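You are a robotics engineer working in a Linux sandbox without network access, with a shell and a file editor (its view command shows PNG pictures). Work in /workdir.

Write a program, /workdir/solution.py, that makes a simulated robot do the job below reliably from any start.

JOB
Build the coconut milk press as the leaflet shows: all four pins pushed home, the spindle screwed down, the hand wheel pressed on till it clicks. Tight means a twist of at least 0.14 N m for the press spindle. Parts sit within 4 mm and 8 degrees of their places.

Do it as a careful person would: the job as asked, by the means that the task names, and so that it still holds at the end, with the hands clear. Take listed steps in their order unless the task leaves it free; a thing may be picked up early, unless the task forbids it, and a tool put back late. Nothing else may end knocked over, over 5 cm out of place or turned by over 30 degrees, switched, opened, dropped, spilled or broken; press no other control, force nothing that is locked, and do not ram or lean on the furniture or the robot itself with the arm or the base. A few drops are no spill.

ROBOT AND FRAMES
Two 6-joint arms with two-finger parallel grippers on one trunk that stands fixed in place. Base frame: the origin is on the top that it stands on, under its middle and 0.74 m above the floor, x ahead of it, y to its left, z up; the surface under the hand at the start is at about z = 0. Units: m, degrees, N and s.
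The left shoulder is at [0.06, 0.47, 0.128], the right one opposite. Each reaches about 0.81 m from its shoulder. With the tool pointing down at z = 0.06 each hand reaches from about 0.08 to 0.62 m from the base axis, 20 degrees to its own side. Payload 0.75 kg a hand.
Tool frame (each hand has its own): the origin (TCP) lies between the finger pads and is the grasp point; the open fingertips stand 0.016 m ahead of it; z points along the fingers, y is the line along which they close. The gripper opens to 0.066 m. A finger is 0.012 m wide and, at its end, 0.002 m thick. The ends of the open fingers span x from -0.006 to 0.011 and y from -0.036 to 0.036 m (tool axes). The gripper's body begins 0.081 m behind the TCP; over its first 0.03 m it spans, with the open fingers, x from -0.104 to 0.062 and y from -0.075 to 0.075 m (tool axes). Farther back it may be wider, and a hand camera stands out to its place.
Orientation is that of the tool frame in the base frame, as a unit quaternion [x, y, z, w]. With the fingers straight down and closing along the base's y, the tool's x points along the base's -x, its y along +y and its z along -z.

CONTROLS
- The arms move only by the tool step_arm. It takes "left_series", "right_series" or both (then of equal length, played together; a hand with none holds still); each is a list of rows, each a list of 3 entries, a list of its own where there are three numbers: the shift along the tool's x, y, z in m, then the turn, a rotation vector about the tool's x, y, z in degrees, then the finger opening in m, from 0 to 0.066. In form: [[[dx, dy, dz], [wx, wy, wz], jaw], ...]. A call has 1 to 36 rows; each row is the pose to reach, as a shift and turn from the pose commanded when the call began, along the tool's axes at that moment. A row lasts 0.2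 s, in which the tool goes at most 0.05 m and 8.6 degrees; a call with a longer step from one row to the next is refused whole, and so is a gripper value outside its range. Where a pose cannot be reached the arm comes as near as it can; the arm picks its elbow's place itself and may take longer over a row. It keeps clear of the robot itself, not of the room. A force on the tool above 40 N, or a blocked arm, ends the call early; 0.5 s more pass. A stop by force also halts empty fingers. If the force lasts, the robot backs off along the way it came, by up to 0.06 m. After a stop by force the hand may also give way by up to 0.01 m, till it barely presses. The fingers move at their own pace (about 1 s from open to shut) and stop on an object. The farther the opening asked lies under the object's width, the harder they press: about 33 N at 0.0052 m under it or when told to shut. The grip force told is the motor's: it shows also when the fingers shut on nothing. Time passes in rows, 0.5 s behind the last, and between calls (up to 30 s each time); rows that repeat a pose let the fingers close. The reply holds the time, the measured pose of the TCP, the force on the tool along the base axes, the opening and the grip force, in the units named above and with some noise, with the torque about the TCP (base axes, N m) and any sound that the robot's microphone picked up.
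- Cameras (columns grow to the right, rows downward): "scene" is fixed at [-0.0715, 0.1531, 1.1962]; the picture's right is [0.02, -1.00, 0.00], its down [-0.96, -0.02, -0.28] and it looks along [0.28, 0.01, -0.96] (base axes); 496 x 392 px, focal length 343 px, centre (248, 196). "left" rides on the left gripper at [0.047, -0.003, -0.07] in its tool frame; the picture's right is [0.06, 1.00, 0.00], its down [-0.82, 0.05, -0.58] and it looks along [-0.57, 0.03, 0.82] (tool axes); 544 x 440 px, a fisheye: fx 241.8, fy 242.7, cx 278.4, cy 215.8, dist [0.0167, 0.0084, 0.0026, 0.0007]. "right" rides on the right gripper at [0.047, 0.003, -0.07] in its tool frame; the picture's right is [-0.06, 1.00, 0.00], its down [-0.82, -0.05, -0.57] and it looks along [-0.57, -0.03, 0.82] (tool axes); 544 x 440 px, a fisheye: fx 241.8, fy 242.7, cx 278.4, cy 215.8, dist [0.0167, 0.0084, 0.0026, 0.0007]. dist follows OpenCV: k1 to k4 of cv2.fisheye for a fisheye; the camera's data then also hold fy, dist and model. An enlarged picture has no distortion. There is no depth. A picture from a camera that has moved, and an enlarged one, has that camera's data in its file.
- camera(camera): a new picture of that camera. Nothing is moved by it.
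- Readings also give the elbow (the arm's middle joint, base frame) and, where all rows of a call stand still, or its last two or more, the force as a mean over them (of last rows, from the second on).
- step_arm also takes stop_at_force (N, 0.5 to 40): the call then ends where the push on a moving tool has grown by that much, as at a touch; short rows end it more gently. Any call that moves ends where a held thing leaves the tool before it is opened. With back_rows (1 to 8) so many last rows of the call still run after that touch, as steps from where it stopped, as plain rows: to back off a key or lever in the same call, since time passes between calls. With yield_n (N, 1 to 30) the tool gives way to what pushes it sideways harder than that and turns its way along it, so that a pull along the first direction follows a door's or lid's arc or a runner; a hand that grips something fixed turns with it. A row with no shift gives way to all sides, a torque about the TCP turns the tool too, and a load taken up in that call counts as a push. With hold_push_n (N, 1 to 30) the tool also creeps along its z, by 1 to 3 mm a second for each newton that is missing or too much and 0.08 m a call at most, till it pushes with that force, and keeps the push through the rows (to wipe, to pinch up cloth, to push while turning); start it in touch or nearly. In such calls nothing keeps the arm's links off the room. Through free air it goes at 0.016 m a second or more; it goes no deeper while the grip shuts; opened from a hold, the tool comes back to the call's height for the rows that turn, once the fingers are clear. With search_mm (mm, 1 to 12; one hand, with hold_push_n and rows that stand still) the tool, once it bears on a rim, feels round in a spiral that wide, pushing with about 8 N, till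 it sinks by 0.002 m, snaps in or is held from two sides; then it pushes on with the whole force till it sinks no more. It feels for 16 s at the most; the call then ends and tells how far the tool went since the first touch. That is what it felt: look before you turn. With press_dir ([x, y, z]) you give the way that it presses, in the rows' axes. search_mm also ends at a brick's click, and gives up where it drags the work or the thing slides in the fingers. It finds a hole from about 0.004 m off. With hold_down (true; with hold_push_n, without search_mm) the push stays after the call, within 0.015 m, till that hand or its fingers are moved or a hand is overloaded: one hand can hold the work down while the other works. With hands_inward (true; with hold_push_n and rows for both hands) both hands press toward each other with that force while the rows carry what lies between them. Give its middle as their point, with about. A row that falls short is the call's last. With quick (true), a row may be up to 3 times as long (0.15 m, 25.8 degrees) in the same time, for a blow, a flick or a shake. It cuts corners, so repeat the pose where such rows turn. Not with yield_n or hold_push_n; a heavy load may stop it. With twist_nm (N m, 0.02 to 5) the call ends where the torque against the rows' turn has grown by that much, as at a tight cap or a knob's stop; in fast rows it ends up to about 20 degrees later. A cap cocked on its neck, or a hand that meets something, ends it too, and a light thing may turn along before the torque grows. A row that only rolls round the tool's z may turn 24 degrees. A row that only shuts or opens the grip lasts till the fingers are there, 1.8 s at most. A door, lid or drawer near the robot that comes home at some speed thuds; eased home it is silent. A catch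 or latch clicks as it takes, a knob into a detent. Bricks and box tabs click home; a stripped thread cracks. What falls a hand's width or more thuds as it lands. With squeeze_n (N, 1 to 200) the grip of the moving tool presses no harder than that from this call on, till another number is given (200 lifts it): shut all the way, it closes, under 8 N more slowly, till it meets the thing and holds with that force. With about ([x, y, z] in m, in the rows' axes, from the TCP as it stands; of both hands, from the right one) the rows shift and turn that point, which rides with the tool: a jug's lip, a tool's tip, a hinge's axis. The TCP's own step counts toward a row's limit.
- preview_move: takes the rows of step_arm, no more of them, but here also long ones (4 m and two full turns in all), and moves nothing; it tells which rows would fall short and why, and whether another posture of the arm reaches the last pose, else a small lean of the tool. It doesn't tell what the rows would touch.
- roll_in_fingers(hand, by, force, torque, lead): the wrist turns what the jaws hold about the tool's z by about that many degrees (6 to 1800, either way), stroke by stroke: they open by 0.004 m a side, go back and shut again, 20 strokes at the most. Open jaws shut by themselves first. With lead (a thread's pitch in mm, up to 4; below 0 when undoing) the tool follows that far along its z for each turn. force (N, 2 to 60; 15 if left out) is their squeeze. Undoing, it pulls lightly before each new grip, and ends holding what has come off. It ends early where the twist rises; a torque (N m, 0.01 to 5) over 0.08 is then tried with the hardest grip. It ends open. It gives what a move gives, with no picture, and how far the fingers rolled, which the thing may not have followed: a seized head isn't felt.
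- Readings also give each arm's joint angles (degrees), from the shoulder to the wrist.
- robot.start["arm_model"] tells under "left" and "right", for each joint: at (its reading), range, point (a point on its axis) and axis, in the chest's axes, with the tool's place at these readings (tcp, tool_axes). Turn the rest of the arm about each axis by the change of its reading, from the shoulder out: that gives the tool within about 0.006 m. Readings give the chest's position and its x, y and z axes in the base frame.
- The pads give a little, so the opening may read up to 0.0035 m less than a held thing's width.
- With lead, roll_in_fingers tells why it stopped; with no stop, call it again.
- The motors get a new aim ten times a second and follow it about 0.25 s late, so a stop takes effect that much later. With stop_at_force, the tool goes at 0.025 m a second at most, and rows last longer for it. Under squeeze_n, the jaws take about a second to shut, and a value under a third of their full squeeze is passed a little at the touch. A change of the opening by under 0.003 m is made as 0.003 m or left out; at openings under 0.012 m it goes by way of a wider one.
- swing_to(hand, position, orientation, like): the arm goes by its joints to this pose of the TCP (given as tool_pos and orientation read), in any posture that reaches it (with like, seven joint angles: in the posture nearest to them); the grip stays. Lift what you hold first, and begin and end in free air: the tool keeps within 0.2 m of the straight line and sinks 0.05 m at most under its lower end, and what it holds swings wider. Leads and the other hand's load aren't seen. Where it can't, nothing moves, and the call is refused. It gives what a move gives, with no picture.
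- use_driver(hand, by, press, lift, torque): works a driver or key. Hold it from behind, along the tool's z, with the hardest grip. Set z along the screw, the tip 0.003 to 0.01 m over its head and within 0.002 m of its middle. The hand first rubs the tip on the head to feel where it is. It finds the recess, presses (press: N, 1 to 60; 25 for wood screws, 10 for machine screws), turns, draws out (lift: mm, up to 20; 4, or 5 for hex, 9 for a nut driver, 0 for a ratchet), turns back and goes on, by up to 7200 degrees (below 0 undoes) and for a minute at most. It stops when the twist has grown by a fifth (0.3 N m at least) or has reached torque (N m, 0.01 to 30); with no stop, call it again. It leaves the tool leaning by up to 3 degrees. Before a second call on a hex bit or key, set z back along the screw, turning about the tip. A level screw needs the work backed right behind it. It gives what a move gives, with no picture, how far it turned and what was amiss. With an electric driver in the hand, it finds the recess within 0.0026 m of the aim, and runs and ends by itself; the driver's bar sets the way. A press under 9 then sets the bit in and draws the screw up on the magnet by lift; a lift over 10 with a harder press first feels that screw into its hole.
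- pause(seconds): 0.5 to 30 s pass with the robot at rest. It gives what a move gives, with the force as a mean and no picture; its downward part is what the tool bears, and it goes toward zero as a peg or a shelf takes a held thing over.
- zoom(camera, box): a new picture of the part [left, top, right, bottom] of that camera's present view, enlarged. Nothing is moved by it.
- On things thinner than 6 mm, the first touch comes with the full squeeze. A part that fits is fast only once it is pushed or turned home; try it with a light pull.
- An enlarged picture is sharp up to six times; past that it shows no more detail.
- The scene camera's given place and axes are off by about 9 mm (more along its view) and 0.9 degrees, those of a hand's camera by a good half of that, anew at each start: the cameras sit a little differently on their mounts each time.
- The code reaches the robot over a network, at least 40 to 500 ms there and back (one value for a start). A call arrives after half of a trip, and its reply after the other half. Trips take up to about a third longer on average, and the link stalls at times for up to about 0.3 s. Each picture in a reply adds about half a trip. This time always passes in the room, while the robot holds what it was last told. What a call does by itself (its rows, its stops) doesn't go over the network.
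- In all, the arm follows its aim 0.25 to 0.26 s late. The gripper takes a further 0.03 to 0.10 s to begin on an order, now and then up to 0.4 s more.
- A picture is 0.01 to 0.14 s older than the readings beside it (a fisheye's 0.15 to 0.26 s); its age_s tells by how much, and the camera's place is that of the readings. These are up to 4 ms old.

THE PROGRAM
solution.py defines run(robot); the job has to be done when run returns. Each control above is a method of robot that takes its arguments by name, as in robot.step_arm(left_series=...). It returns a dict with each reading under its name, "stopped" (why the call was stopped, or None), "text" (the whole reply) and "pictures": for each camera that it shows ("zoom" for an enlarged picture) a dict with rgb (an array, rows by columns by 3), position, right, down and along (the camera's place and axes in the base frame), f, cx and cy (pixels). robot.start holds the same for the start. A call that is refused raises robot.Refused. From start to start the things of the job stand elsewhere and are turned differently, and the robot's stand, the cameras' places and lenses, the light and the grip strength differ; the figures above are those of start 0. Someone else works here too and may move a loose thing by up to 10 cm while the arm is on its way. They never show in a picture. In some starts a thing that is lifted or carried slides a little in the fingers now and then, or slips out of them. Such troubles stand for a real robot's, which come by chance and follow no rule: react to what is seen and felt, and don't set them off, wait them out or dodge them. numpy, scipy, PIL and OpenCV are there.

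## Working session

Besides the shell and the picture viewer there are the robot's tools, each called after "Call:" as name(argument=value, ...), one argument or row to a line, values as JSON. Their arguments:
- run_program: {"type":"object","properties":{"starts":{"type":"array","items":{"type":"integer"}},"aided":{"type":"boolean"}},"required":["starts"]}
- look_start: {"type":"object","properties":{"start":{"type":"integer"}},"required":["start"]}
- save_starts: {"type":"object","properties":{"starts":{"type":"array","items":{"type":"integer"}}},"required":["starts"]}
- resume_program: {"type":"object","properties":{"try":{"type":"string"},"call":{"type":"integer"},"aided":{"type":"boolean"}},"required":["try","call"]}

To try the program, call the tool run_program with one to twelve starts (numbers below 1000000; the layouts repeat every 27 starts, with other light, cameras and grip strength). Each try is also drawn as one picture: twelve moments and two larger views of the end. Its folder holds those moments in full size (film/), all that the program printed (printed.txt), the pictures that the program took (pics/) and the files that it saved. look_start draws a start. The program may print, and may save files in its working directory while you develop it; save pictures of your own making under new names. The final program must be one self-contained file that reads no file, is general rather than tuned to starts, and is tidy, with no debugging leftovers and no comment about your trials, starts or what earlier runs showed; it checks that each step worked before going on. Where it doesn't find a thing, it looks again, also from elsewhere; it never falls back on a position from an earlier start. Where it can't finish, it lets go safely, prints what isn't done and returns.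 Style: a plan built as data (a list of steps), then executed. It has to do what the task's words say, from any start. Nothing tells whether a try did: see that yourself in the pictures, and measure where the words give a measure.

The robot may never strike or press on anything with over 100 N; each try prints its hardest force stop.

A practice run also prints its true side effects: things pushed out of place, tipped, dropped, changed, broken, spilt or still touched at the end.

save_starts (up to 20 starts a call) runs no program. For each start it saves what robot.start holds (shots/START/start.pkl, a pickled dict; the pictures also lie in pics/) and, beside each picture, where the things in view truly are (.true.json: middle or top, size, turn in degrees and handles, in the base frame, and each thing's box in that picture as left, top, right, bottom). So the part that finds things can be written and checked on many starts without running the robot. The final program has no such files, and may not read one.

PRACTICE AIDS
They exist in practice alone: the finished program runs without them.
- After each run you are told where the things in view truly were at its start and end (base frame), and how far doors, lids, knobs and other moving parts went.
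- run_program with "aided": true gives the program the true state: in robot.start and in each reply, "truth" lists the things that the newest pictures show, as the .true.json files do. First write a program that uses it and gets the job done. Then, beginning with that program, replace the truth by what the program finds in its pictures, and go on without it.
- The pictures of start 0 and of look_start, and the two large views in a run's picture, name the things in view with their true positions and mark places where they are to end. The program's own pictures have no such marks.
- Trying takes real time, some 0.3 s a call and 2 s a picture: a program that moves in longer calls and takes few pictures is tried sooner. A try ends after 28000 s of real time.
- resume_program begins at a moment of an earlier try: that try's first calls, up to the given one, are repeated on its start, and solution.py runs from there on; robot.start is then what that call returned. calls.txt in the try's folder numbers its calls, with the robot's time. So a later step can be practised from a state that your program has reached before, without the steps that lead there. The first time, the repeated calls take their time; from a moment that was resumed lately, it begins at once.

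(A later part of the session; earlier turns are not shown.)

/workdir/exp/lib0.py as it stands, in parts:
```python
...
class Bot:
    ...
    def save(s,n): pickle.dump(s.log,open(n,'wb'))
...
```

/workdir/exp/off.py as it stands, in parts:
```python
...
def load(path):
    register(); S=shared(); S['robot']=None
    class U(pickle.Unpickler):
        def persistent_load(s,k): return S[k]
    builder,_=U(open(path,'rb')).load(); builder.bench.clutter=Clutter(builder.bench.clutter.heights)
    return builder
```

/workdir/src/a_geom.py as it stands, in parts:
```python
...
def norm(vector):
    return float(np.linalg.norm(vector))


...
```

Call:
run_program(
  starts=[20,21,22,23,24,25,26,84,92,96],
)

```text
start 20: the program ran to its end; ended at 2020 s after 932 calls; force stops 0; side effects: none; picture: runs/041_start20/film.png
truly, at the start (base frame, m): steel cup middle [0.221, -0.07, 0.017], turned -98.0 degrees; spouted drip pan middle [0.384, -0.084, 0.011], turned -91.0 degrees; drain disc middle [0.03, 0.114, 0.015], turned -102.0 degrees; perforated sleeve middle [0.188, -0.242, 0.029], turned -163.0 degrees; wooden plunger middle [0.33, 0.531, 0.035], turned 128.0 degrees; pine upright middle [0.052, 0.216, 0.086], turned -54.0 degrees; pine upright middle [0.489, 0.524, 0.086], turned -31.0 degrees; cross beam middle [0.329, 0.321, 0.016], turned -5.0 degrees; cross pin middle [0.223, 0.504, 0.014], turned -90.0 degrees; cross pin middle [0.223, 0.468, 0.014], turned -90.0 degrees; cross pin middle [0.223, 0.432, 0.014], turned -90.0 degrees; cross pin middle [0.224, 0.396, 0.014], turned -90.0 degrees; press spindle middle [0.568, 0.44, 0.013], turned 2.0 degrees; hand wheel middle [0.554, 0.249, 0.015], turned 176.0 degrees; steel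 spindle middle [0.335, -0.495, 0.085], turned -90.0 degrees; brass back plate middle [0.385, -0.345, 0.02], turned 0.0 degrees
truly, at the end (base frame, m): steel cup middle [0.252, 0.136, 0.027], turned -38.0 degrees; spouted drip pan middle [0.329, 0.135, 0.057], turned -90.0 degrees; drain disc middle [0.345, 0.136, 0.068], turned -131.0 degrees; perforated sleeve middle [0.345, 0.135, 0.087], turned -89.0 degrees; wooden plunger middle [0.345, 0.136, 0.099], turned 54.0 degrees; pine upright middle [0.345, 0.045, 0.102], turned -90.0 degrees; pine upright middle [0.345, 0.225, 0.102], turned -90.0 degrees; cross beam middle [0.345, 0.136, 0.174], turned -90.0 degrees; cross pin middle [0.338, 0.225, 0.03], turned -90.0 degrees; cross pin middle [0.337, 0.045, 0.172], turned -90.0 degrees; cross pin middle [0.339, 0.226, 0.172], turned -90.0 degrees; cross pin middle [0.338, 0.045, 0.03], turned -90.0 degrees; press spindle middle [0.345, 0.136, 0.178], turned 109.0 degrees; hand wheel middle [0.345, 0.136, 0.223], turned 148.0 degrees; brown mailer right inner wall middle [0.053, 0.748, 0.002], turned to 0.0 degrees (shut 90.0, open 0.0); coconut candy carton middle [0.165, 0.645, 0.016], turned -2.0 degrees
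truly, parts that move: brown mailer right inner wall turns from 90 (shut) to 0 (open) degrees: 0 at the start, 0 to 0 on the way, 0 at the end; brown mailer right wall top turns from 90 (shut) to 0 (open) degrees: 0 at the start, 0 to 0 on the way, 0 at the end; brown mailer right lid wing turns from 90 (shut) to 0 (open) degrees: 0 at the start, 0 to 0 on the way, 0 at the end
Done: stand the cup in its ring.
Done: set the pan on the pedestal, spout over the cup.
Done: lay the drain disc in the pan.
Trouble: the sleeve is not where it was.
Done: stand the sleeve on the disc.
Done: lower the plunger into the sleeve.
Done: stand the right upright in its mortise.
Done: stand the left upright in its mortise.
Done: lay the beam on the uprights.
Done: push the lower right pin home.
Done: push the lower left pin home.
Done: push the upper right pin home.
Done: push the upper left pin home.
Done: screw the spindle down tight.
Done: press the hand wheel on till it clicks.
Done: push the upper left pin home.
The press is built.

start 21: the program ran to its end; ended at 1828 s after 920 calls; force stops 0; side effects: none; picture: runs/041_start21/film.png
truly, at the start (base frame, m): steel cup middle [0.175, -0.149, 0.017], turned 163.0 degrees; spouted drip pan middle [0.43, -0.132, 0.011], turned -89.0 degrees; drain disc middle [0.385, -0.263, 0.015], turned 22.0 degrees; perforated sleeve middle [0.194, 0.062, 0.029], turned 152.0 degrees; wooden plunger middle [0.369, 0.564, 0.035], turned -80.0 degrees; pine upright middle [0.414, 0.254, 0.086], turned 46.0 degrees; pine upright middle [0.629, 0.226, 0.086], turned 6.0 degrees; cross beam middle [0.241, 0.264, 0.016], turned -173.0 degrees; cross pin middle [0.223, 0.457, 0.014], turned -102.0 degrees;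 cross pin middle [0.215, 0.422, 0.014], turned -102.0 degrees; cross pin middle [0.208, 0.387, 0.014], turned -102.0 degrees; cross pin middle [0.2, 0.352, 0.014], turned -102.0 degrees; press spindle middle [0.155, 0.172, 0.013], turned -134.0 degrees; hand wheel middle [0.491, 0.493, 0.015], turned -65.0 degrees; steel spindle middle [0.385, -0.545, 0.085], turned -90.0 degrees; brass back plate middle [0.435, -0.395, 0.02], turned 0.0 degrees
truly, at the end (base frame, m): steel cup middle [0.301, 0.085, 0.027], turned -152.0 degrees; spouted drip pan middle [0.38, 0.084, 0.057], turned -90.0 degrees; drain disc middle [0.396, 0.085, 0.068], turned 98.0 degrees; perforated sleeve middle [0.396, 0.085, 0.087], turned 171.0 degrees; wooden plunger middle [0.396, 0.085, 0.099], turned -140.0 degrees; pine upright middle [0.395, -0.005, 0.102], turned -90.0 degrees; pine upright middle [0.395, 0.175, 0.102], turned -90.0 degrees; cross beam middle [0.395, 0.086, 0.174], turned 90.0 degrees; cross pin middle [0.387, -0.005, 0.172], turned -90.0 degrees; cross pin middle [0.388, 0.175, 0.172], turned -90.0 degrees; cross pin middle [0.388, 0.175, 0.03], turned -90.0 degrees; cross pin middle [0.388, -0.005, 0.03], turned -89.0 degrees; press spindle middle [0.395, 0.086, 0.178], turned 102.0 degrees; hand wheel middle [0.395, 0.086, 0.223], turned -124.0 degrees; brown mailer right inner wall middle [0.103, 0.698, 0.002], turned to 0.0 degrees (shut 90.0, open 0.0); brown mailer right wall top middle [0.103, 0.73, 0.002], turned to 0.0 degrees (shut 90.0, open 0.0)
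truly, parts that move: brown mailer right inner wall turns from 90 (shut) to 0 (open) degrees: 0 at the start, 0 to 0 on the way, 0 at the end; brown mailer right wall top turns from 90 (shut) to 0 (open) degrees: 0 at the start, 0 to 0 on the way, 0 at the end; brown mailer right lid wing turns from 90 (shut) to 0 (open) degrees: 0 at the start, 0 to 0 on the way, 0 at the end; brown mailer right back ear turns from 90 (shut) to 0 (open) degrees: 0 at the start, 0 to 0 on the way, 0 at the end
Done: stand the cup in its ring.
Done: set the pan on the pedestal, spout over the cup.
Done: lay the drain disc in the pan.
Done: stand the sleeve on the disc.
Done: lower the plunger into the sleeve.
Done: stand the right upright in its mortise.
Done: stand the left upright in its mortise.
Done: lay the beam on the uprights.
Done: push the lower right pin home.
Done: push the lower left pin home.
Done: push the upper right pin home.
Done: push the upper left pin home.
Done: screw the spindle down tight.
Done: press the hand wheel on till it clicks.
The press is built.

start 22: the program ran to its end; ended at 1665 s after 894 calls; force stops 0; side effects: none; picture: runs/041_start22/film.png
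truly, at the start (base frame, m): steel cup middle [0.216, -0.081, 0.017], turned 53.0 degrees; spouted drip pan middle [0.372, -0.127, 0.011], turned -84.0 degrees; drain disc middle [0.434, -0.274, 0.015], turned -19.0 degrees; perforated sleeve middle [0.167, -0.223, 0.029], turned -157.0 degrees; wooden plunger middle [0.044, 0.21, 0.035], turned -22.0 degrees; pine upright middle [0.362, 0.469, 0.086], turned -66.0 degrees; pine upright middle [0.298, 0.306, 0.086], turned -174.0 degrees; cross beam middle [0.555, 0.22, 0.016], turned 161.0 degrees; cross pin middle [0.269, 0.475, 0.014], turned -93.0 degrees; cross pin middle [0.268, 0.439, 0.014], turned -93.0 degrees; cross pin middle [0.266, 0.403, 0.014], turned -93.0 degrees; cross pin middle [0.265, 0.367, 0.014], turned -93.0 degrees; press spindle middle [0.185, 0.226, 0.013], turned -113.0 degrees; hand wheel middle [0.464, 0.494, 0.015], turned -152.0 degrees; steel spindle middle [0.385, -0.545, 0.085], turned -90.0 degrees; brass back plate middle [0.435, -0.395, 0.02], turned 0.0 degrees
truly, at the end (base frame, m): steel cup middle [0.302, 0.085, 0.027], turned 113.0 degrees; spouted drip pan middle [0.378, 0.084, 0.057], turned -90.0 degrees; drain disc middle [0.394, 0.085, 0.068], turned 57.0 degrees; perforated sleeve middle [0.394, 0.085, 0.087], turned -85.0 degrees; wooden plunger middle [0.394, 0.085, 0.099], turned 24.0 degrees; pine upright middle [0.395, 0.175, 0.102], turned -91.0 degrees; pine upright middle [0.395, -0.005, 0.102], turned 90.0 degrees; cross beam middle [0.395, 0.085, 0.174], turned 90.0 degrees; cross pin middle [0.388, 0.175, 0.172], turned -91.0 degrees; cross pin middle [0.387, -0.005, 0.172], turned -90.0 degrees; cross pin middle [0.388, 0.175, 0.03], turned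 -91.0 degrees; cross pin middle [0.388, -0.005, 0.03], turned -90.0 degrees; press spindle middle [0.395, 0.085, 0.178], turned 78.0 degrees; hand wheel middle [0.395, 0.085, 0.223], turned -169.0 degrees; brown mailer right inner wall middle [0.103, 0.698, 0.002], turned to 0.0 degrees (shut 90.0, open 0.0); brown mailer right wall top middle [0.103, 0.73, 0.002], turned to 0.0 degrees (shut 90.0, open 0.0)
truly, parts that move: brown mailer right inner wall turns from 90 (shut) to 0 (open) degrees: 0 at the start, 0 to 0 on the way, 0 at the end; brown mailer right wall top turns from 90 (shut) to 0 (open) degrees: 0 at the start, 0 to 0 on the way, 0 at the end; brown mailer right lid wing turns from 90 (shut) to 0 (open) degrees: 0 at the start, 0 to 0 on the way, 0 at the end; brown mailer right back ear turns from 90 (shut) to 0 (open) degrees: 0 at the start, 0 to 0 on the way, 0 at the end
Done: stand the cup in its ring.
Done: set the pan on the pedestal, spout over the cup.
Done: lay the drain disc in the pan.
Done: stand the sleeve on the disc.
Done: lower the plunger into the sleeve.
Done: stand the right upright in its mortise.
Done: stand the left upright in its mortise.
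Done: lay the beam on the uprights.
Done: push the lower right pin home.
Done: push the lower left pin home.
Done: push the upper right pin home.
Done: push the upper left pin home.
Done: screw the spindle down tight.
Done: press the hand wheel on till it clicks.
The press is built.

start 23: the program ran to its end; ended at 1778 s after 953 calls; force stops 0; side effects: none; picture: runs/041_start23/film.png
truly, at the start (base frame, m): steel cup middle [0.199, -0.029, 0.017], turned -115.0 degrees; spouted drip pan middle [0.434, -0.13, 0.011], turned -90.0 degrees; drain disc middle [0.398, -0.273, 0.015], turned -91.0 degrees; perforated sleeve middle [0.242, -0.219, 0.029], turned -147.0 degrees; wooden plunger middle [0.368, 0.27, 0.035], turned 90.0 degrees; pine upright middle [0.315, 0.447, 0.086], turned -64.0 degrees; pine upright middle [0.598, 0.231, 0.086], turned 76.0 degrees; cross beam middle [0.154, 0.147, 0.016], turned 51.0 degrees; cross pin middle [0.221, 0.473, 0.014], turned -101.0 degrees; cross pin middle [0.214, 0.438, 0.014], turned -101.0 degrees; cross pin middle [0.207, 0.403, 0.014], turned -101.0 degrees; cross pin middle [0.2, 0.367, 0.014], turned -101.0 degrees; press spindle middle [0.539, 0.161, 0.013], turned -106.0 degrees; hand wheel middle [0.374, 0.528, 0.015], turned -34.0 degrees; upright holder middle [0.42, 0.355, 0.014], turned -90.0 degrees; press leaflet middle [0.615, -0.117, 0.133], turned -90.0 degrees
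truly, at the end (base frame, m): steel cup middle [0.302, 0.085, 0.027], turned -54.0 degrees; spouted drip pan middle [0.378, 0.084, 0.057], turned -89.0 degrees; drain disc middle [0.394, 0.084, 0.068], turned -16.0 degrees; perforated sleeve middle [0.394, 0.084, 0.087], turned -76.0 degrees; wooden plunger middle [0.395, 0.085, 0.099], turned 76.0 degrees; pine upright middle [0.395, -0.005, 0.102], turned -90.0 degrees; pine upright middle [0.395, 0.175, 0.102], turned 90.0 degrees; cross beam middle [0.395, 0.085, 0.174], turned 90.0 degrees; cross pin middle [0.388, 0.175, 0.03], turned -89.0 degrees; cross pin middle [0.387, 0.175, 0.172], turned -90.0 degrees; cross pin middle [0.388, -0.005, 0.172], turned -90.0 degrees; cross pin middle [0.388, -0.005, 0.03], turned -90.0 degrees; press spindle middle [0.395, 0.085, 0.178], turned 147.0 degrees; hand wheel middle [0.395, 0.085, 0.223], turned -124.0 degrees; brown mailer right inner wall middle [0.103, 0.698, 0.002], turned to 0.0 degrees (shut 90.0, open 0.0); brown mailer right wall top middle [0.103, 0.73, 0.002], turned to 0.0 degrees (shut 90.0, open 0.0)
truly, parts that move: brown mailer right inner wall turns from 90 (shut) to 0 (open) degrees: 0 at the start, 0 to 0 on the way, 0 at the end; brown mailer right wall top turns from 90 (shut) to 0 (open) degrees: 0 at the start, 0 to 0 on the way, 0 at the end; brown mailer right lid wing turns from 90 (shut) to 0 (open) degrees: 0 at the start, 0 to 0 on the way, 0 at the end
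Done: stand the cup in its ring.
Done: set the pan on the pedestal, spout over the cup.
Done: lay the drain disc in the pan.
Done: stand the sleeve on the disc.
Done: lower the plunger into the sleeve.
Done: stand the right upright in its mortise.
Done: stand the left upright in its mortise.
Done: lay the beam on the uprights.
Done: push the lower right pin home.
Done: push the lower left pin home.
Done: push the upper right pin home.
Done: push the upper left pin home.
Done: screw the spindle down tight.
Done: press the hand wheel on till it clicks.
Done: push the upper right pin home.
The press is built.

start 24: the program ran to its end; ended at 2018 s after 945 calls; force stops 0; side effects: none; picture: runs/041_start24/film.png
truly, at the start (base frame, m): steel cup middle [0.3, -0.139, 0.017], turned -150.0 degrees; spouted drip pan middle [0.426, -0.128, 0.011], turned -84.0 degrees; drain disc middle [0.43, -0.25, 0.015], turned 93.0 degrees; perforated sleeve middle [0.112, 0.043, 0.029], turned -156.0 degrees; wooden plunger middle [0.646, 0.401, 0.035], turned 175.0 degrees; pine upright middle [0.39, 0.444, 0.086], turned -163.0 degrees; pine upright middle [0.546, 0.282, 0.086], turned 129.0 degrees; cross beam middle [0.087, 0.218, 0.016], turned -169.0 degrees; cross pin middle [0.256, 0.476, 0.014], turned -97.0 degrees; cross pin middle [0.252, 0.44, 0.014], turned -97.0 degrees; cross pin middle [0.247, 0.404, 0.014], turned -97.0 degrees; cross pin middle [0.242, 0.368, 0.014], turned -97.0 degrees; press spindle middle [0.546, 0.112, 0.013], turned 24.0 degrees; hand wheel middle [0.088, 0.321, 0.015], turned 21.0 degrees; press leaflet middle [0.629, -0.163, 0.133], turned -91.0 degrees; upright holder middle [0.42, 0.355, 0.014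], turned -90.0 degrees
truly, at the end (base frame, m): steel cup middle [0.302, 0.084, 0.027], turned 166.0 degrees; spouted drip pan middle [0.378, 0.084, 0.057], turned -89.0 degrees; drain disc middle [0.396, 0.085, 0.068], turned 169.0 degrees; perforated sleeve middle [0.396, 0.085, 0.087], turned -85.0 degrees; wooden plunger middle [0.396, 0.085, 0.099], turned 130.0 degrees; pine upright middle [0.395, -0.005, 0.102], turned 91.0 degrees; pine upright middle [0.395, 0.175, 0.102], turned 90.0 degrees; cross beam middle [0.395, 0.085, 0.174], turned -90.0 degrees; cross pin middle [0.387, -0.005, 0.172], turned -89.0 degrees; cross pin middle [0.388, 0.174, 0.172], turned -90.0 degrees; cross pin middle [0.388, 0.175, 0.03], turned -90.0 degrees; cross pin middle [0.388, -0.005, 0.03], turned -89.0 degrees; hand wheel middle [0.395, 0.085, 0.223], turned -168.0 degrees; brown mailer right inner wall middle [0.103, 0.698, 0.002], turned to 0.0 degrees (shut 90.0, open 0.0); brown mailer right wall top middle [0.103, 0.73, 0.002], turned to 0.0 degrees (shut 90.0, open 0.0); brown mailer right outer wall middle [0.103, 0.762, 0.002], turned to -0.0 degrees (shut 90.0, open 0.0)
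truly, parts that move: brown mailer right inner wall turns from 90 (shut) to 0 (open) degrees: 0 at the start, 0 to 0 on the way, 0 at the end; brown mailer right wall top turns from 90 (shut) to 0 (open) degrees: 0 at the start, 0 to 0 on the way, 0 at the end; brown mailer right lid wing turns from 90 (shut) to 0 (open) degrees: 0 at the start, 0 to 0 on the way, 0 at the end; brown mailer right outer wall turns from 90 (shut) to 0 (open) degrees: -0 at the start, -0 to -0 on the way, -0 at the end
Trouble: the cup is not where it was.
Done: stand the cup in its ring.
Done: set the pan on the pedestal, spout over the cup.
Done: lay the drain disc in the pan.
Done: stand the sleeve on the disc.
Done: lower the plunger into the sleeve.
Done: stand the right upright in its mortise.
Done: stand the left upright in its mortise.
Done: lay the beam on the uprights.
Done: push the lower right pin home.
Done: push the lower left pin home.
Done: push the upper right pin home.
Done: push the upper left pin home.
Done: screw the spindle down tight.
Done: press the hand wheel on till it clicks.
The press is built.

start 25: the program ran to its end; ended at 2162 s after 982 calls; force stops 0; side effects: none; picture: runs/041_start25/film.png
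truly, at the start (base frame, m): steel cup middle [0.345, -0.106, 0.017], turned -141.0 degrees; spouted drip pan middle [0.158, 0.077, 0.011], turned -97.0 degrees; drain disc middle [0.1, -0.113, 0.015], turned 105.0 degrees; perforated sleeve middle [0.376, -0.225, 0.029], turned -112.0 degrees; wooden plunger middle [0.507, 0.468, 0.035], turned 75.0 degrees; pine upright middle [0.321, 0.583, 0.086], turned -68.0 degrees; pine upright middle [0.364, 0.464, 0.086], turned 162.0 degrees; cross beam middle [0.205, 0.234, 0.016], turned -174.0 degrees; cross pin middle [0.278, 0.415, 0.014], turned -128.0 degrees; cross pin middle [0.255, 0.386, 0.014], turned -128.0 degrees; cross pin middle [0.233, 0.358, 0.014], turned -128.0 degrees; cross pin middle [0.211, 0.33, 0.014], turned -128.0 degrees; press spindle middle [0.533, 0.108, 0.013], turned 73.0 degrees; hand wheel middle [0.657, 0.214, 0.015], turned 167.0 degrees; pin rest middle [0.243, 0.373, 0.01], turned -128.0 degrees; upright holder middle [0.42, 0.355, 0.014], turned -90.0 degrees
truly, at the end (base frame, m): steel cup middle [0.302, 0.085, 0.027], turned -171.0 degrees; spouted drip pan middle [0.381, 0.085, 0.057], turned -90.0 degrees; drain disc middle [0.395, 0.085, 0.068], turned 150.0 degrees; perforated sleeve middle [0.394, 0.084, 0.087], turned -42.0 degrees; wooden plunger middle [0.395, 0.084, 0.099], turned 32.0 degrees; pine upright middle [0.395, 0.175, 0.102], turned -90.0 degrees; pine upright middle [0.395, -0.005, 0.102], turned 90.0 degrees; cross beam middle [0.395, 0.085, 0.174], turned 90.0 degrees; cross pin middle [0.388, -0.005, 0.03], turned -90.0 degrees; cross pin middle [0.387, 0.175, 0.03], turned -91.0 degrees; cross pin middle [0.387, 0.175, 0.172], turned -90.0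 degrees; cross pin middle [0.387, -0.005, 0.172], turned -90.0 degrees; press spindle middle [0.395, 0.085, 0.178], turned 122.0 degrees; hand wheel middle [0.395, 0.085, 0.223], turned 149.0 degrees; brown mailer right inner wall middle [0.103, 0.698, 0.002], turned to 0.0 degrees (shut 90.0, open 0.0); brown mailer right wall top middle [0.103, 0.73, 0.002], turned to 0.0 degrees (shut 90.0, open 0.0)
truly, parts that move: brown mailer right inner wall turns from 90 (shut) to 0 (open) degrees: 0 at the start, 0 to 0 on the way, 0 at the end; brown mailer right wall top turns from 90 (shut) to 0 (open) degrees: 0 at the start, 0 to 0 on the way, 0 at the end; brown mailer right lid wing turns from 90 (shut) to 0 (open) degrees: 0 at the start, 0 to 0 on the way, 0 at the end
Done: stand the cup in its ring.
Done: set the pan on the pedestal, spout over the cup.
Done: lay the drain disc in the pan.
Done: stand the sleeve on the disc.
Done: lower the plunger into the sleeve.
Done: stand the right upright in its mortise.
Done: stand the left upright in its mortise.
Done: lay the beam on the uprights.
Done: push the lower right pin home.
Done: push the lower left pin home.
Done: push the upper right pin home.
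Done: push the upper left pin home.
Done: screw the spindle down tight.
Done: press the hand wheel on till it clicks.
The press is built.

start 26: the program ran to its end; ended at 1882 s after 891 calls; force stops 0; side effects: none; picture: runs/041_start26/film.png
truly, at the start (base frame, m): steel cup middle [0.207, 0.064, 0.017], turned 43.0 degrees; spouted drip pan middle [0.426, -0.114, 0.011], turned -79.0 degrees; drain disc middle [0.449, -0.271, 0.015], turned -3.0 degrees; perforated sleeve middle [0.237, -0.239, 0.029], turned -96.0 degrees; wooden plunger middle [0.086, 0.145, 0.035], turned 91.0 degrees; pine upright middle [0.467, 0.529, 0.086], turned 102.0 degrees; pine upright middle [0.212, 0.176, 0.086], turned -109.0 degrees; cross beam middle [0.598, 0.239, 0.016], turned 98.0 degrees; cross pin middle [0.241, 0.492, 0.014], turned -94.0 degrees; cross pin middle [0.238, 0.456, 0.014], turned -94.0 degrees; cross pin middle [0.235, 0.42, 0.014], turned -94.0 degrees; cross pin middle [0.233, 0.384, 0.014], turned -94.0 degrees; press spindle middle [0.396, 0.27, 0.013], turned -43.0 degrees; hand wheel middle [0.362, 0.439, 0.015], turned 15.0 degrees; steel spindle middle [0.385, -0.545, 0.085], turned -90.0 degrees; brass back plate middle [0.435, -0.395, 0.02], turned 0.0 degrees
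truly, at the end (base frame, m): steel cup middle [0.302, 0.086, 0.027], turned 103.0 degrees; spouted drip pan middle [0.379, 0.085, 0.057], turned -90.0 degrees; drain disc middle [0.395, 0.085, 0.068], turned 88.0 degrees; perforated sleeve middle [0.395, 0.086, 0.087], turned -27.0 degrees; wooden plunger middle [0.395, 0.085, 0.099], turned 121.0 degrees; pine upright middle [0.395, 0.175, 0.102], turned 90.0 degrees; pine upright middle [0.395, -0.005, 0.102], turned -89.0 degrees; cross beam middle [0.395, 0.085, 0.174], turned 90.0 degrees; cross pin middle [0.387, -0.005, 0.172], turned -90.0 degrees; cross pin middle [0.387, 0.175, 0.172], turned -89.0 degrees; cross pin middle [0.388, 0.175, 0.03], turned -91.0 degrees; cross pin middle [0.388, -0.005, 0.03], turned -90.0 degrees; press spindle middle [0.395, 0.085, 0.178], turned 110.0 degrees; hand wheel middle [0.395, 0.085, 0.223], turned 12.0 degrees; brown mailer right inner wall middle [0.103, 0.698, 0.002], turned to 0.0 degrees (shut 90.0, open 0.0); brown mailer right wall top middle [0.103, 0.73, 0.002], turned to 0.0 degrees (shut 90.0, open 0.0)
truly, parts that move: brown mailer right inner wall turns from 90 (shut) to 0 (open) degrees: 0 at the start, 0 to 0 on the way, 0 at the end; brown mailer right wall top turns from 90 (shut) to 0 (open) degrees: 0 at the start, 0 to 0 on the way, 0 at the end; brown mailer right back ear turns from 90 (shut) to 0 (open) degrees: 0 at the start, 0 to 0 on the way, 0 at the end
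Done: stand the cup in its ring.
Done: set the pan on the pedestal, spout over the cup.
Done: lay the drain disc in the pan.
Done: stand the sleeve on the disc.
Done: lower the plunger into the sleeve.
Done: stand the right upright in its mortise.
Done: stand the left upright in its mortise.
Done: lay the beam on the uprights.
Done: push the lower right pin home.
Done: push the lower left pin home.
Done: push the upper right pin home.
Done: push the upper left pin home.
Done: screw the spindle down tight.
Done: press the hand wheel on till it clicks.
The press is built.

start 84: the program ran to its end; ended at 1801 s after 1003 calls; force stops 0; side effects: none; picture: runs/041_start84/film.png
truly, at the start (base frame, m): steel cup middle [0.269, -0.087, 0.017], turned 111.0 degrees; spouted drip pan middle [0.434, -0.13, 0.011], turned -90.0 degrees; drain disc middle [0.403, -0.282, 0.015], turned -11.0 degrees; perforated sleeve middle [0.179, -0.247, 0.029], turned 9.0 degrees; wooden plunger middle [0.413, 0.523, 0.035], turned 30.0 degrees; pine upright middle [0.057, 0.224, 0.086], turned 142.0 degrees; pine upright middle [0.111, 0.223, 0.086], turned 149.0 degrees; cross beam middle [0.36, 0.261, 0.016], turned 3.0 degrees; cross pin middle [0.261, 0.486, 0.014], turned -104.0 degrees; cross pin middle [0.252, 0.451, 0.014], turned -104.0 degrees; cross pin middle [0.243, 0.416, 0.014], turned -104.0 degrees; cross pin middle [0.234, 0.381, 0.014], turned -104.0 degrees; press spindle middle [0.612, 0.375, 0.013], turned -28.0 degrees; hand wheel middle [0.537, 0.551, 0.015], turned 90.0 degrees; pin rest middle [0.247, 0.433, 0.01], turned -104.0 degrees; upright holder middle [0.42, 0.355, 0.014], turned -90.0 degrees
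truly, at the end (base frame, m): steel cup middle [0.302, 0.085, 0.027], turned 168.0 degrees; spouted drip pan middle [0.38, 0.084, 0.057], turned -90.0 degrees; drain disc middle [0.395, 0.086, 0.068], turned 80.0 degrees; perforated sleeve middle [0.394, 0.086, 0.087], turned 100.0 degrees; wooden plunger middle [0.395, 0.085, 0.099], turned -33.0 degrees; pine upright middle [0.395, -0.005, 0.102], turned 90.0 degrees; pine upright middle [0.395, 0.175, 0.102], turned 90.0 degrees; cross beam middle [0.395, 0.085, 0.174], turned -90.0 degrees; cross pin middle [0.387, 0.175, 0.172], turned -90.0 degrees; cross pin middle [0.388, 0.175, 0.03], turned -91.0 degrees; cross pin middle [0.388, -0.006, 0.172], turned -90.0 degrees; cross pin middle [0.388, -0.005, 0.03], turned -90.0 degrees; press spindle middle [0.395, 0.085, 0.178], turned 117.0 degrees; hand wheel middle [0.395, 0.085, 0.223], turned 11.0 degrees; brown mailer right inner wall middle [0.103, 0.698, 0.002], turned to 0.0 degrees (shut 90.0, open 0.0); brown mailer right wall top middle [0.103, 0.73, 0.002], turned to 0.0 degrees (shut 90.0, open 0.0)
truly, parts that move: brown mailer right inner wall turns from 90 (shut) to 0 (open) degrees: 0 at the start, 0 to 0 on the way, 0 at the end; brown mailer right wall top turns from 90 (shut) to 0 (open) degrees: 0 at the start, 0 to 0 on the way, 0 at the end; brown mailer right back ear turns from 90 (shut) to 0 (open) degrees: 0 at the start, 0 to 0 on the way, 0 at the end; brown mailer right lid wing turns from 90 (shut) to 0 (open) degrees: 0 at the start, 0 to 0 on the way, 0 at the end
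Trouble: the cup is not where it was.
Done: stand the cup in its ring.
Done: set the pan on the pedestal, spout over the cup.
Done: lay the drain disc in the pan.
Done: stand the sleeve on the disc.
Done: lower the plunger into the sleeve.
Done: stand the right upright in its mortise.
Done: stand the left upright in its mortise.
Done: lay the beam on the uprights.
Done: push the lower right pin home.
Done: push the lower left pin home.
Done: push the upper right pin home.
Done: push the upper left pin home.
Done: screw the spindle down tight.
Done: press the hand wheel on till it clicks.
Done: push the upper right pin home.
The press is built.

start 92: the program ran to its end; ended at 1944 s after 913 calls; force stops 0; side effects: none; picture: runs/041_start92/film.png
truly, at the start (base frame, m): steel cup middle [0.173, 0.026, 0.017], turned -17.0 degrees; spouted drip pan middle [0.366, -0.139, 0.011], turned -104.0 degrees; drain disc middle [0.41, -0.278, 0.015], turned 106.0 degrees; perforated sleeve middle [0.163, -0.161, 0.029], turned 57.0 degrees; wooden plunger middle [0.277, 0.285, 0.035], turned 9.0 degrees; pine upright middle [0.574, 0.37, 0.086], turned -94.0 degrees; pine upright middle [0.057, 0.239, 0.086], turned 121.0 degrees; cross beam middle [0.609, 0.234, 0.016], turned -161.0 degrees; cross pin middle [0.257, 0.471, 0.014], turned -98.0 degrees; cross pin middle [0.252, 0.435, 0.014], turned -98.0 degrees; cross pin middle [0.247, 0.4, 0.014], turned -98.0 degrees; cross pin middle [0.242, 0.364, 0.014], turned -98.0 degrees; press spindle middle [0.226, 0.179, 0.013], turned -60.0 degrees; hand wheel middle [0.347, 0.581, 0.015], turned -65.0 degrees; steel spindle middle [0.385, -0.545, 0.085], turned -90.0 degrees; brass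 back plate middle [0.435, -0.395, 0.02], turned 0.0 degrees
truly, at the end (base frame, m): steel cup middle [0.303, 0.085, 0.027], turned 43.0 degrees; spouted drip pan middle [0.379, 0.083, 0.057], turned -90.0 degrees; drain disc middle [0.395, 0.085, 0.068], turned -163.0 degrees; perforated sleeve middle [0.395, 0.086, 0.087], turned 73.0 degrees; wooden plunger middle [0.395, 0.086, 0.099], turned 10.0 degrees; pine upright middle [0.395, 0.175, 0.102], turned -91.0 degrees; pine upright middle [0.395, -0.005, 0.102], turned 90.0 degrees; cross beam middle [0.395, 0.086, 0.174], turned 90.0 degrees; cross pin middle [0.387, -0.005, 0.172], turned -90.0 degrees; cross pin middle [0.388, 0.176, 0.172], turned -90.0 degrees; cross pin middle [0.388, 0.175, 0.03], turned -89.0 degrees; cross pin middle [0.388, -0.005, 0.03], turned -89.0 degrees; press spindle middle [0.395, 0.086, 0.178], turned 77.0 degrees; hand wheel middle [0.395, 0.086, 0.223], turned 146.0 degrees; brown mailer right inner wall middle [0.103, 0.698, 0.002], turned to 0.0 degrees (shut 90.0, open 0.0); brown mailer right wall top middle [0.103, 0.73, 0.002], turned to 0.0 degrees (shut 90.0, open 0.0)
truly, parts that move: brown mailer right inner wall turns from 90 (shut) to 0 (open) degrees: 0 at the start, 0 to 0 on the way, 0 at the end; brown mailer right wall top turns from 90 (shut) to 0 (open) degrees: 0 at the start, 0 to 0 on the way, 0 at the end; brown mailer right lid wing turns from 90 (shut) to 0 (open) degrees: 0 at the start, 0 to 0 on the way, 0 at the end; brown mailer right back ear turns from 90 (shut) to 0 (open) degrees: 0 at the start, 0 to 0 on the way, 0 at the end
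Done: stand the cup in its ring.
Done: set the pan on the pedestal, spout over the cup.
Done: lay the drain disc in the pan.
Done: stand the sleeve on the disc.
Done: lower the plunger into the sleeve.
Done: stand the right upright in its mortise.
Done: stand the left upright in its mortise.
Done: lay the beam on the uprights.
Done: push the lower right pin home.
Done: push the lower left pin home.
Done: push the upper right pin home.
Done: push the upper left pin home.
Done: screw the spindle down tight.
Done: press the hand wheel on till it clicks.
The press is built.

start 96: the program ran to its end; ended at 2016 s after 959 calls; force stops 0; side effects: none; picture: runs/041_start96/film.png
truly, at the start (base frame, m): steel cup middle [0.164, -0.057, 0.017], turned 113.0 degrees; spouted drip pan middle [0.571, 0.187, 0.011], turned 90.0 degrees; drain disc middle [0.325, -0.189, 0.015], turned 119.0 degrees; perforated sleeve middle [0.169, 0.09, 0.029], turned -88.0 degrees; wooden plunger middle [0.16, 0.208, 0.035], turned -177.0 degrees; pine upright middle [0.03, 0.252, 0.015], turned -138.0 degrees; pine upright middle [0.104, 0.32, 0.086], turned 115.0 degrees; cross beam middle [0.504, 0.545, 0.016], turned -172.0 degrees; cross pin middle [0.266, 0.469, 0.014], turned -90.0 degrees; cross pin middle [0.266, 0.433, 0.014], turned -90.0 degrees; cross pin middle [0.266, 0.397, 0.014], turned -90.0 degrees; cross pin middle [0.265, 0.361, 0.014], turned -90.0 degrees; press spindle middle [0.615, 0.296, 0.013], turned -60.0 degrees; hand wheel middle [0.558, 0.405, 0.015], turned 168.0 degrees; steel spindle middle [0.385, -0.545, 0.085], turned -90.0 degrees; brass back plate middle [0.435, -0.395, 0.02], turned 0.0 degrees
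truly, at the end (base frame, m): steel cup middle [0.302, 0.085, 0.027], turned 173.0 degrees; spouted drip pan middle [0.378, 0.085, 0.057], turned -90.0 degrees; drain disc middle [0.393, 0.085, 0.068], turned 74.0 degrees; perforated sleeve middle [0.394, 0.085, 0.087], turned -63.0 degrees; wooden plunger middle [0.395, 0.086, 0.099], turned -130.0 degrees; pine upright middle [0.395, 0.175, 0.102], turned -90.0 degrees; pine upright middle [0.395, -0.005, 0.102], turned -90.0 degrees; cross beam middle [0.395, 0.086, 0.174], turned 90.0 degrees; cross pin middle [0.388, 0.175, 0.172], turned -90.0 degrees; cross pin middle [0.387, -0.005, 0.172], turned -90.0 degrees; cross pin middle [0.388, 0.175, 0.03], turned -90.0 degrees; cross pin middle [0.388, -0.005, 0.03], turned -89.0 degrees; press spindle middle [0.395, 0.086, 0.178], turned 121.0 degrees; hand wheel middle [0.395, 0.086, 0.223], turned 146.0 degrees; brown mailer right inner wall middle [0.103, 0.698, 0.002], turned to 0.0 degrees (shut 90.0, open 0.0); brown mailer right wall top middle [0.103, 0.73, 0.002], turned to 0.0 degrees (shut 90.0, open 0.0)
truly, parts that move: brown mailer right inner wall turns from 90 (shut) to 0 (open) degrees: 0 at the start, 0 to 0 on the way, 0 at the end; brown mailer right wall top turns from 90 (shut) to 0 (open) degrees: 0 at the start, 0 to 0 on the way, 0 at the end; brown mailer right back ear turns from 90 (shut) to 0 (open) degrees: 0 at the start, 0 to 0 on the way, 0 at the end
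Done: stand the cup in its ring.
Done: set the pan on the pedestal, spout over the cup.
Trouble: the disc does not sit in its place.
Done: lay the drain disc in the pan.
Done: stand the sleeve on the disc.
Done: lower the plunger into the sleeve.
Done: stand the right upright in its mortise.
Done: stand the left upright in its mortise.
Done: lay the beam on the uprights.
Done: push the lower right pin home.
Done: push the lower left pin home.
Done: push the upper right pin home.
Done: push the upper left pin home.
Done: screw the spindle down tight.
Done: press the hand wheel on till it clicks.
The press is built.
```

```bash
cd /workdir; cmp solution.py runs/041_start20/solution.py && echo same file; head -c 600 runs/041_start24/calls.txt; echo; grep -n -i "twist\|stopped\|heard\|snap\|click\|thud" runs/041_start24/calls.txt | cut -c1-200 | tail -30; ls runs/041_start24/pics | wc -l; ls runs/041_start24/pics | tail -6; ls runs/041_start24/film
```

```text
same file
1 1.0 s swing_to
2 9.1 s step_arm
3 11.0 s step_arm
4 12.1 s swing_to
5 20.1 s step_arm
6 25.4 s step_arm
7 25.8 s zoom
8 26.3 s zoom
9 26.8 s zoom
10 27.4 s zoom
11 31.0 s zoom
12 31.7 s zoom
13 40.0 s step_arm
14 44.6 s step_arm
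15 45.0 s zoom
16 53.0 s step_arm
17 53.3 s zoom
18 61.7 s step_arm
19 62.1 s zoom
20 70.5 s step_arm
21 71.9 s step_arm
22 72.3 s zoom
23 80.7 s step_arm
24 82.1 s step_arm
25 82.5 s zoom
26 90.2 s step_arm
27 90.6 s zoom
28 99.0 s step_arm
29 101.6 s step_arm
30 102.0 s zoom
31 110.3 s step_arm
32 115.8 s step_arm
33 116.2 s zoom
34 124.6 s step_arm
35 125.7 s step
672
996_zoom.json
996_zoom.png
998_zoom.json
998_zoom.png
999_zoom.json
999_zoom.png
00_0s.png
01_70s.png
02_125s.png
03_206s.png
04_305s.png
05_485s.png
06_677s.png
07_989s.png
08_1162s.png
09_1437s.png
10_1693s.png
11_2018s.png
```

View /workdir/runs/041_start24/film.png

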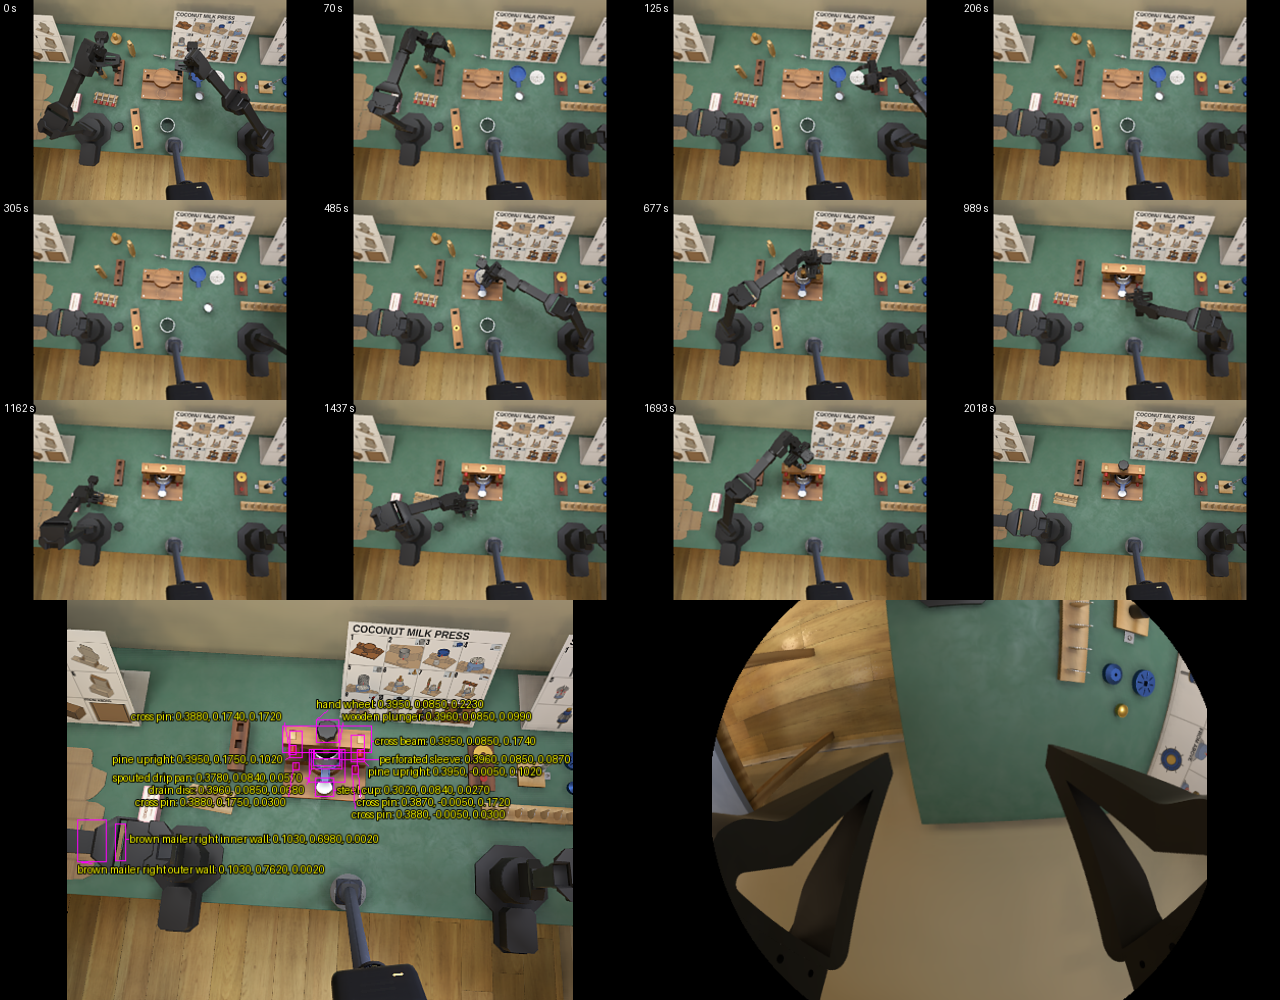

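```bash
cd /workdir && cat runs/041_start24/pics/999_zoom.json | head -c 700; echo; python3 - <<'P'
import glob,json,os,re,numpy as np
from PIL import Image, ImageDraw
def pics(s):
    fs=glob.glob(f'runs/041_start{s}/pics/*_zoom.png')
    return sorted(fs,key=lambda f:int(os.path.basename(f).split('_')[0]))
starts=[20,21,22,23,24,25,26,84,92,96]
W,H=250,200
im=Image.new('RGB',(W*5,H*4))
for k,s in enumerate(starts):
    fs=pics(s)
    # last hand-camera pictures that look at the wheel (widest of the last ones)
    last=[(f,json.load(open(f[:-3]+'json'))) for f in fs[-26:]]
    good=[]
    for f,j in last:
        p,a=np.array(j['position']),np.array(j['along'])
        base=np.array([0.345,0.135,0.223]) if s==20 else np.array([0.395,0.085,0.223])
        d=base-p; c=d@a/np.linalg.norm(d)
        good.append((c,p[2],f))
    good=[g for g in good if g[0]>0.9 and g[1]<0.8]
    pick=[good[-1][2],min(good,key=lambda g:g[1])[2]] if good else fs[-2:]
    for r,f in enumerate(pick):
        t=Image.open(f).convert('RGB').resize((W,H)); ImageDraw.Draw(t).text((3,3),f'{s} {os.path.basename(f)}',fill='yellow')
        im.paste(t,((k%5)*W,(k//5*2+r)*H))
im.save('/tmp/ends.png')
P
```

```text
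{"position": [0.3641, 0.2592, 0.3007], "right": [0.9685, 0.2427, 0.0567], "down": [0.1716, -0.8143, 0.5544], "along": [0.1808, -0.5273, -0.8302], "f": 1493.0, "cx": 243.8, "cy": 715.5, "age_s": 0.172}
```

View /tmp/ends.png

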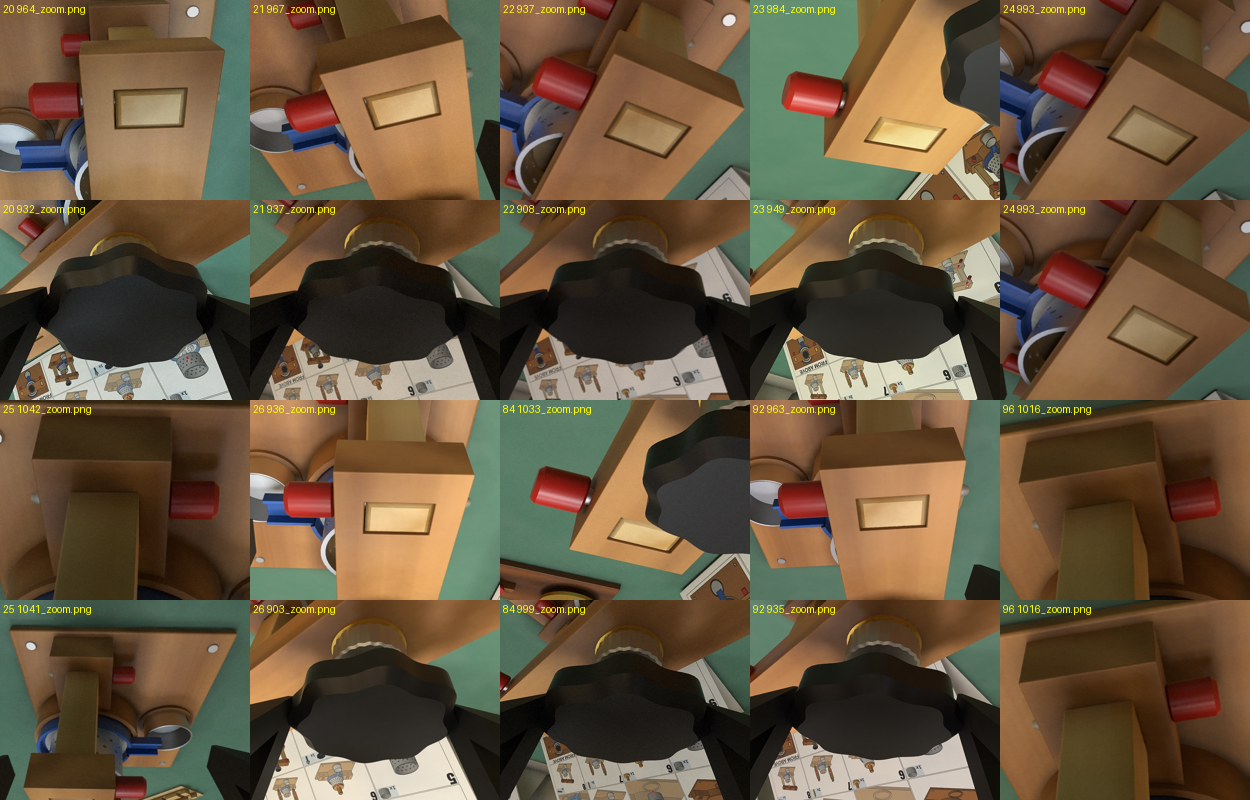

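```bash
cd /workdir && for s in 20 21 22 23 24 25 26 84 92 96; do echo "$s: swings: $(grep swing_to runs/041_start$s/calls.txt | awk '{printf "%s(%ds) ",$1,$2}')"; done; echo; for s in 54 57 60; do grep "stroke" runs/039_start$s/log.txt | tail -4 | cut -c1-120; echo; done; grep -h -i -o "heard.*" runs/039_start54/log.txt | sort | uniq -c | head
python3 - <<'P'
import glob,json,os,numpy as np
from PIL import Image, ImageDraw
def pics(s):
    fs=glob.glob(f'runs/041_start{s}/pics/*_zoom.png')
    return sorted(fs,key=lambda f:int(os.path.basename(f).split('_')[0]))
def aimed(f,pt):
    j=json.load(open(f[:-3]+'json')); d=np.array(pt)-j['position']; z=d@j['along']
    if z<0.02: return None
    w,h=Image.open(f).size
    u,v=j['f']*(d@j['right'])/z+j['cx'],j['f']*(d@j['down'])/z+j['cy']
    return (np.hypot(u/w-.5,v/h-.5),z)
W,H=250,200
im=Image.new('RGB',(W*5,H*4))
fs=[f for f in pics(24)[-90:] if (a:=aimed(f,(0.395,0.085,0.205))) and a[0]<0.25]
sel=fs[-22::5][:4]+fs[-1:]
rows=[sel]
fs=[f for f in pics(96)[:170] if (a:=aimed(f,(0.395,0.085,0.065))) and a[0]<0.25 and a[1]<0.4]
print([os.path.basename(f).split('_')[0] for f in fs])
rows+= [fs[-15:-10],fs[-10:-5],fs[-5:]]
for r,row in enumerate(rows):
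    for k,f in enumerate(row):
        t=Image.open(f).convert('RGB').resize((W,H)); ImageDraw.Draw(t).text((3,3),f.split('/')[1][4:]+' '+os.path.basename(f),fill='yellow')
        im.paste(t,(k*W,r*H))
im.save('/tmp/ends.png')
P
```

```text
20: swings: 1(1s) 3(10s) 835(1837s) 843(1852s) 
21: swings: 1(0s) 4(11s) 837(1691s) 845(1705s) 
22: swings: 1(0s) 3(9s) 816(1546s) 823(1557s) 
23: swings: 1(0s) 4(12s) 853(1608s) 861(1619s) 
24: swings: 1(1s) 4(12s) 863(1866s) 872(1882s) 
25: swings: 1(1s) 4(12s) 895(1986s) 903(2001s) 
26: swings: 1(0s) 4(11s) 810(1739s) 818(1754s) 
84: swings: 1(0s) 4(10s) 906(1640s) 915(1653s) 
92: swings: 1(1s) 3(9s) 839(1806s) 848(1823s) 
96: swings: 1(1s) 4(12s) 878(1855s) 886(1869s) 

813 stroke None [0.11, 0.1, -0.05] [3.8, -2.5, 0.2]
822 stroke None [-0.03, -0.15, 0.04] [-1.1, 0.6, -0.7]
830 stroke 69.41071381500781 [0.05, -0.08, -0.11] [-0.3, 0.2, -0.5]
837 stroke 9.019161686058414 [-0.07, -0.2, -0.17] [-5.8, 5.3, -0.3]

853 stroke None [0.1, 0.24, -0.04] [11.3, -8.7, 7.1]
861 stroke None [-0.23, -0.01, 0.03] [2.4, -2.1, -0.6]
869 stroke 87.47924613055717 [0.02, 0.16, -0.01] [3.5, -4.5, 1.3]
877 stroke 19.647044241652754 [-0.21, -0.08, -0.13] [-4.9, 9.1, -2.3]

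897 stroke None [-0.37, -0.12, 0.0] [-8.7, 7.5, -2.7]
905 stroke None [-0.18, -0.2, 0.08] [-2.9, 0.4, -2.4]
913 stroke 73.58045858170772 [0.05, -0.24, -0.13] [-3.2, 2.8, -0.2]
920 stroke 3.488741292858042 [-0.17, -0.23, -0.23] [-7.9, 9.2, -2.7]

      1 heard: snap']
['024', '028', '034', '043', '049', '052', '057', '173', '175', '176', '189', '190', '213', '214', '216', '217', '218', '225', '226', '232', '233', '236', '244', '247', '254', '256', '257', '259', '260', '264', '270', '271', '292', '293', '295', '296', '299', '300', '301', '303', '304', '309', '310', '328', '330', '331', '343', '349', '350', '352', '353', '358', '359', '377', '380', '391', '394', '406', '409', '423', '426', '434', '437', '448', '451', '465']
```

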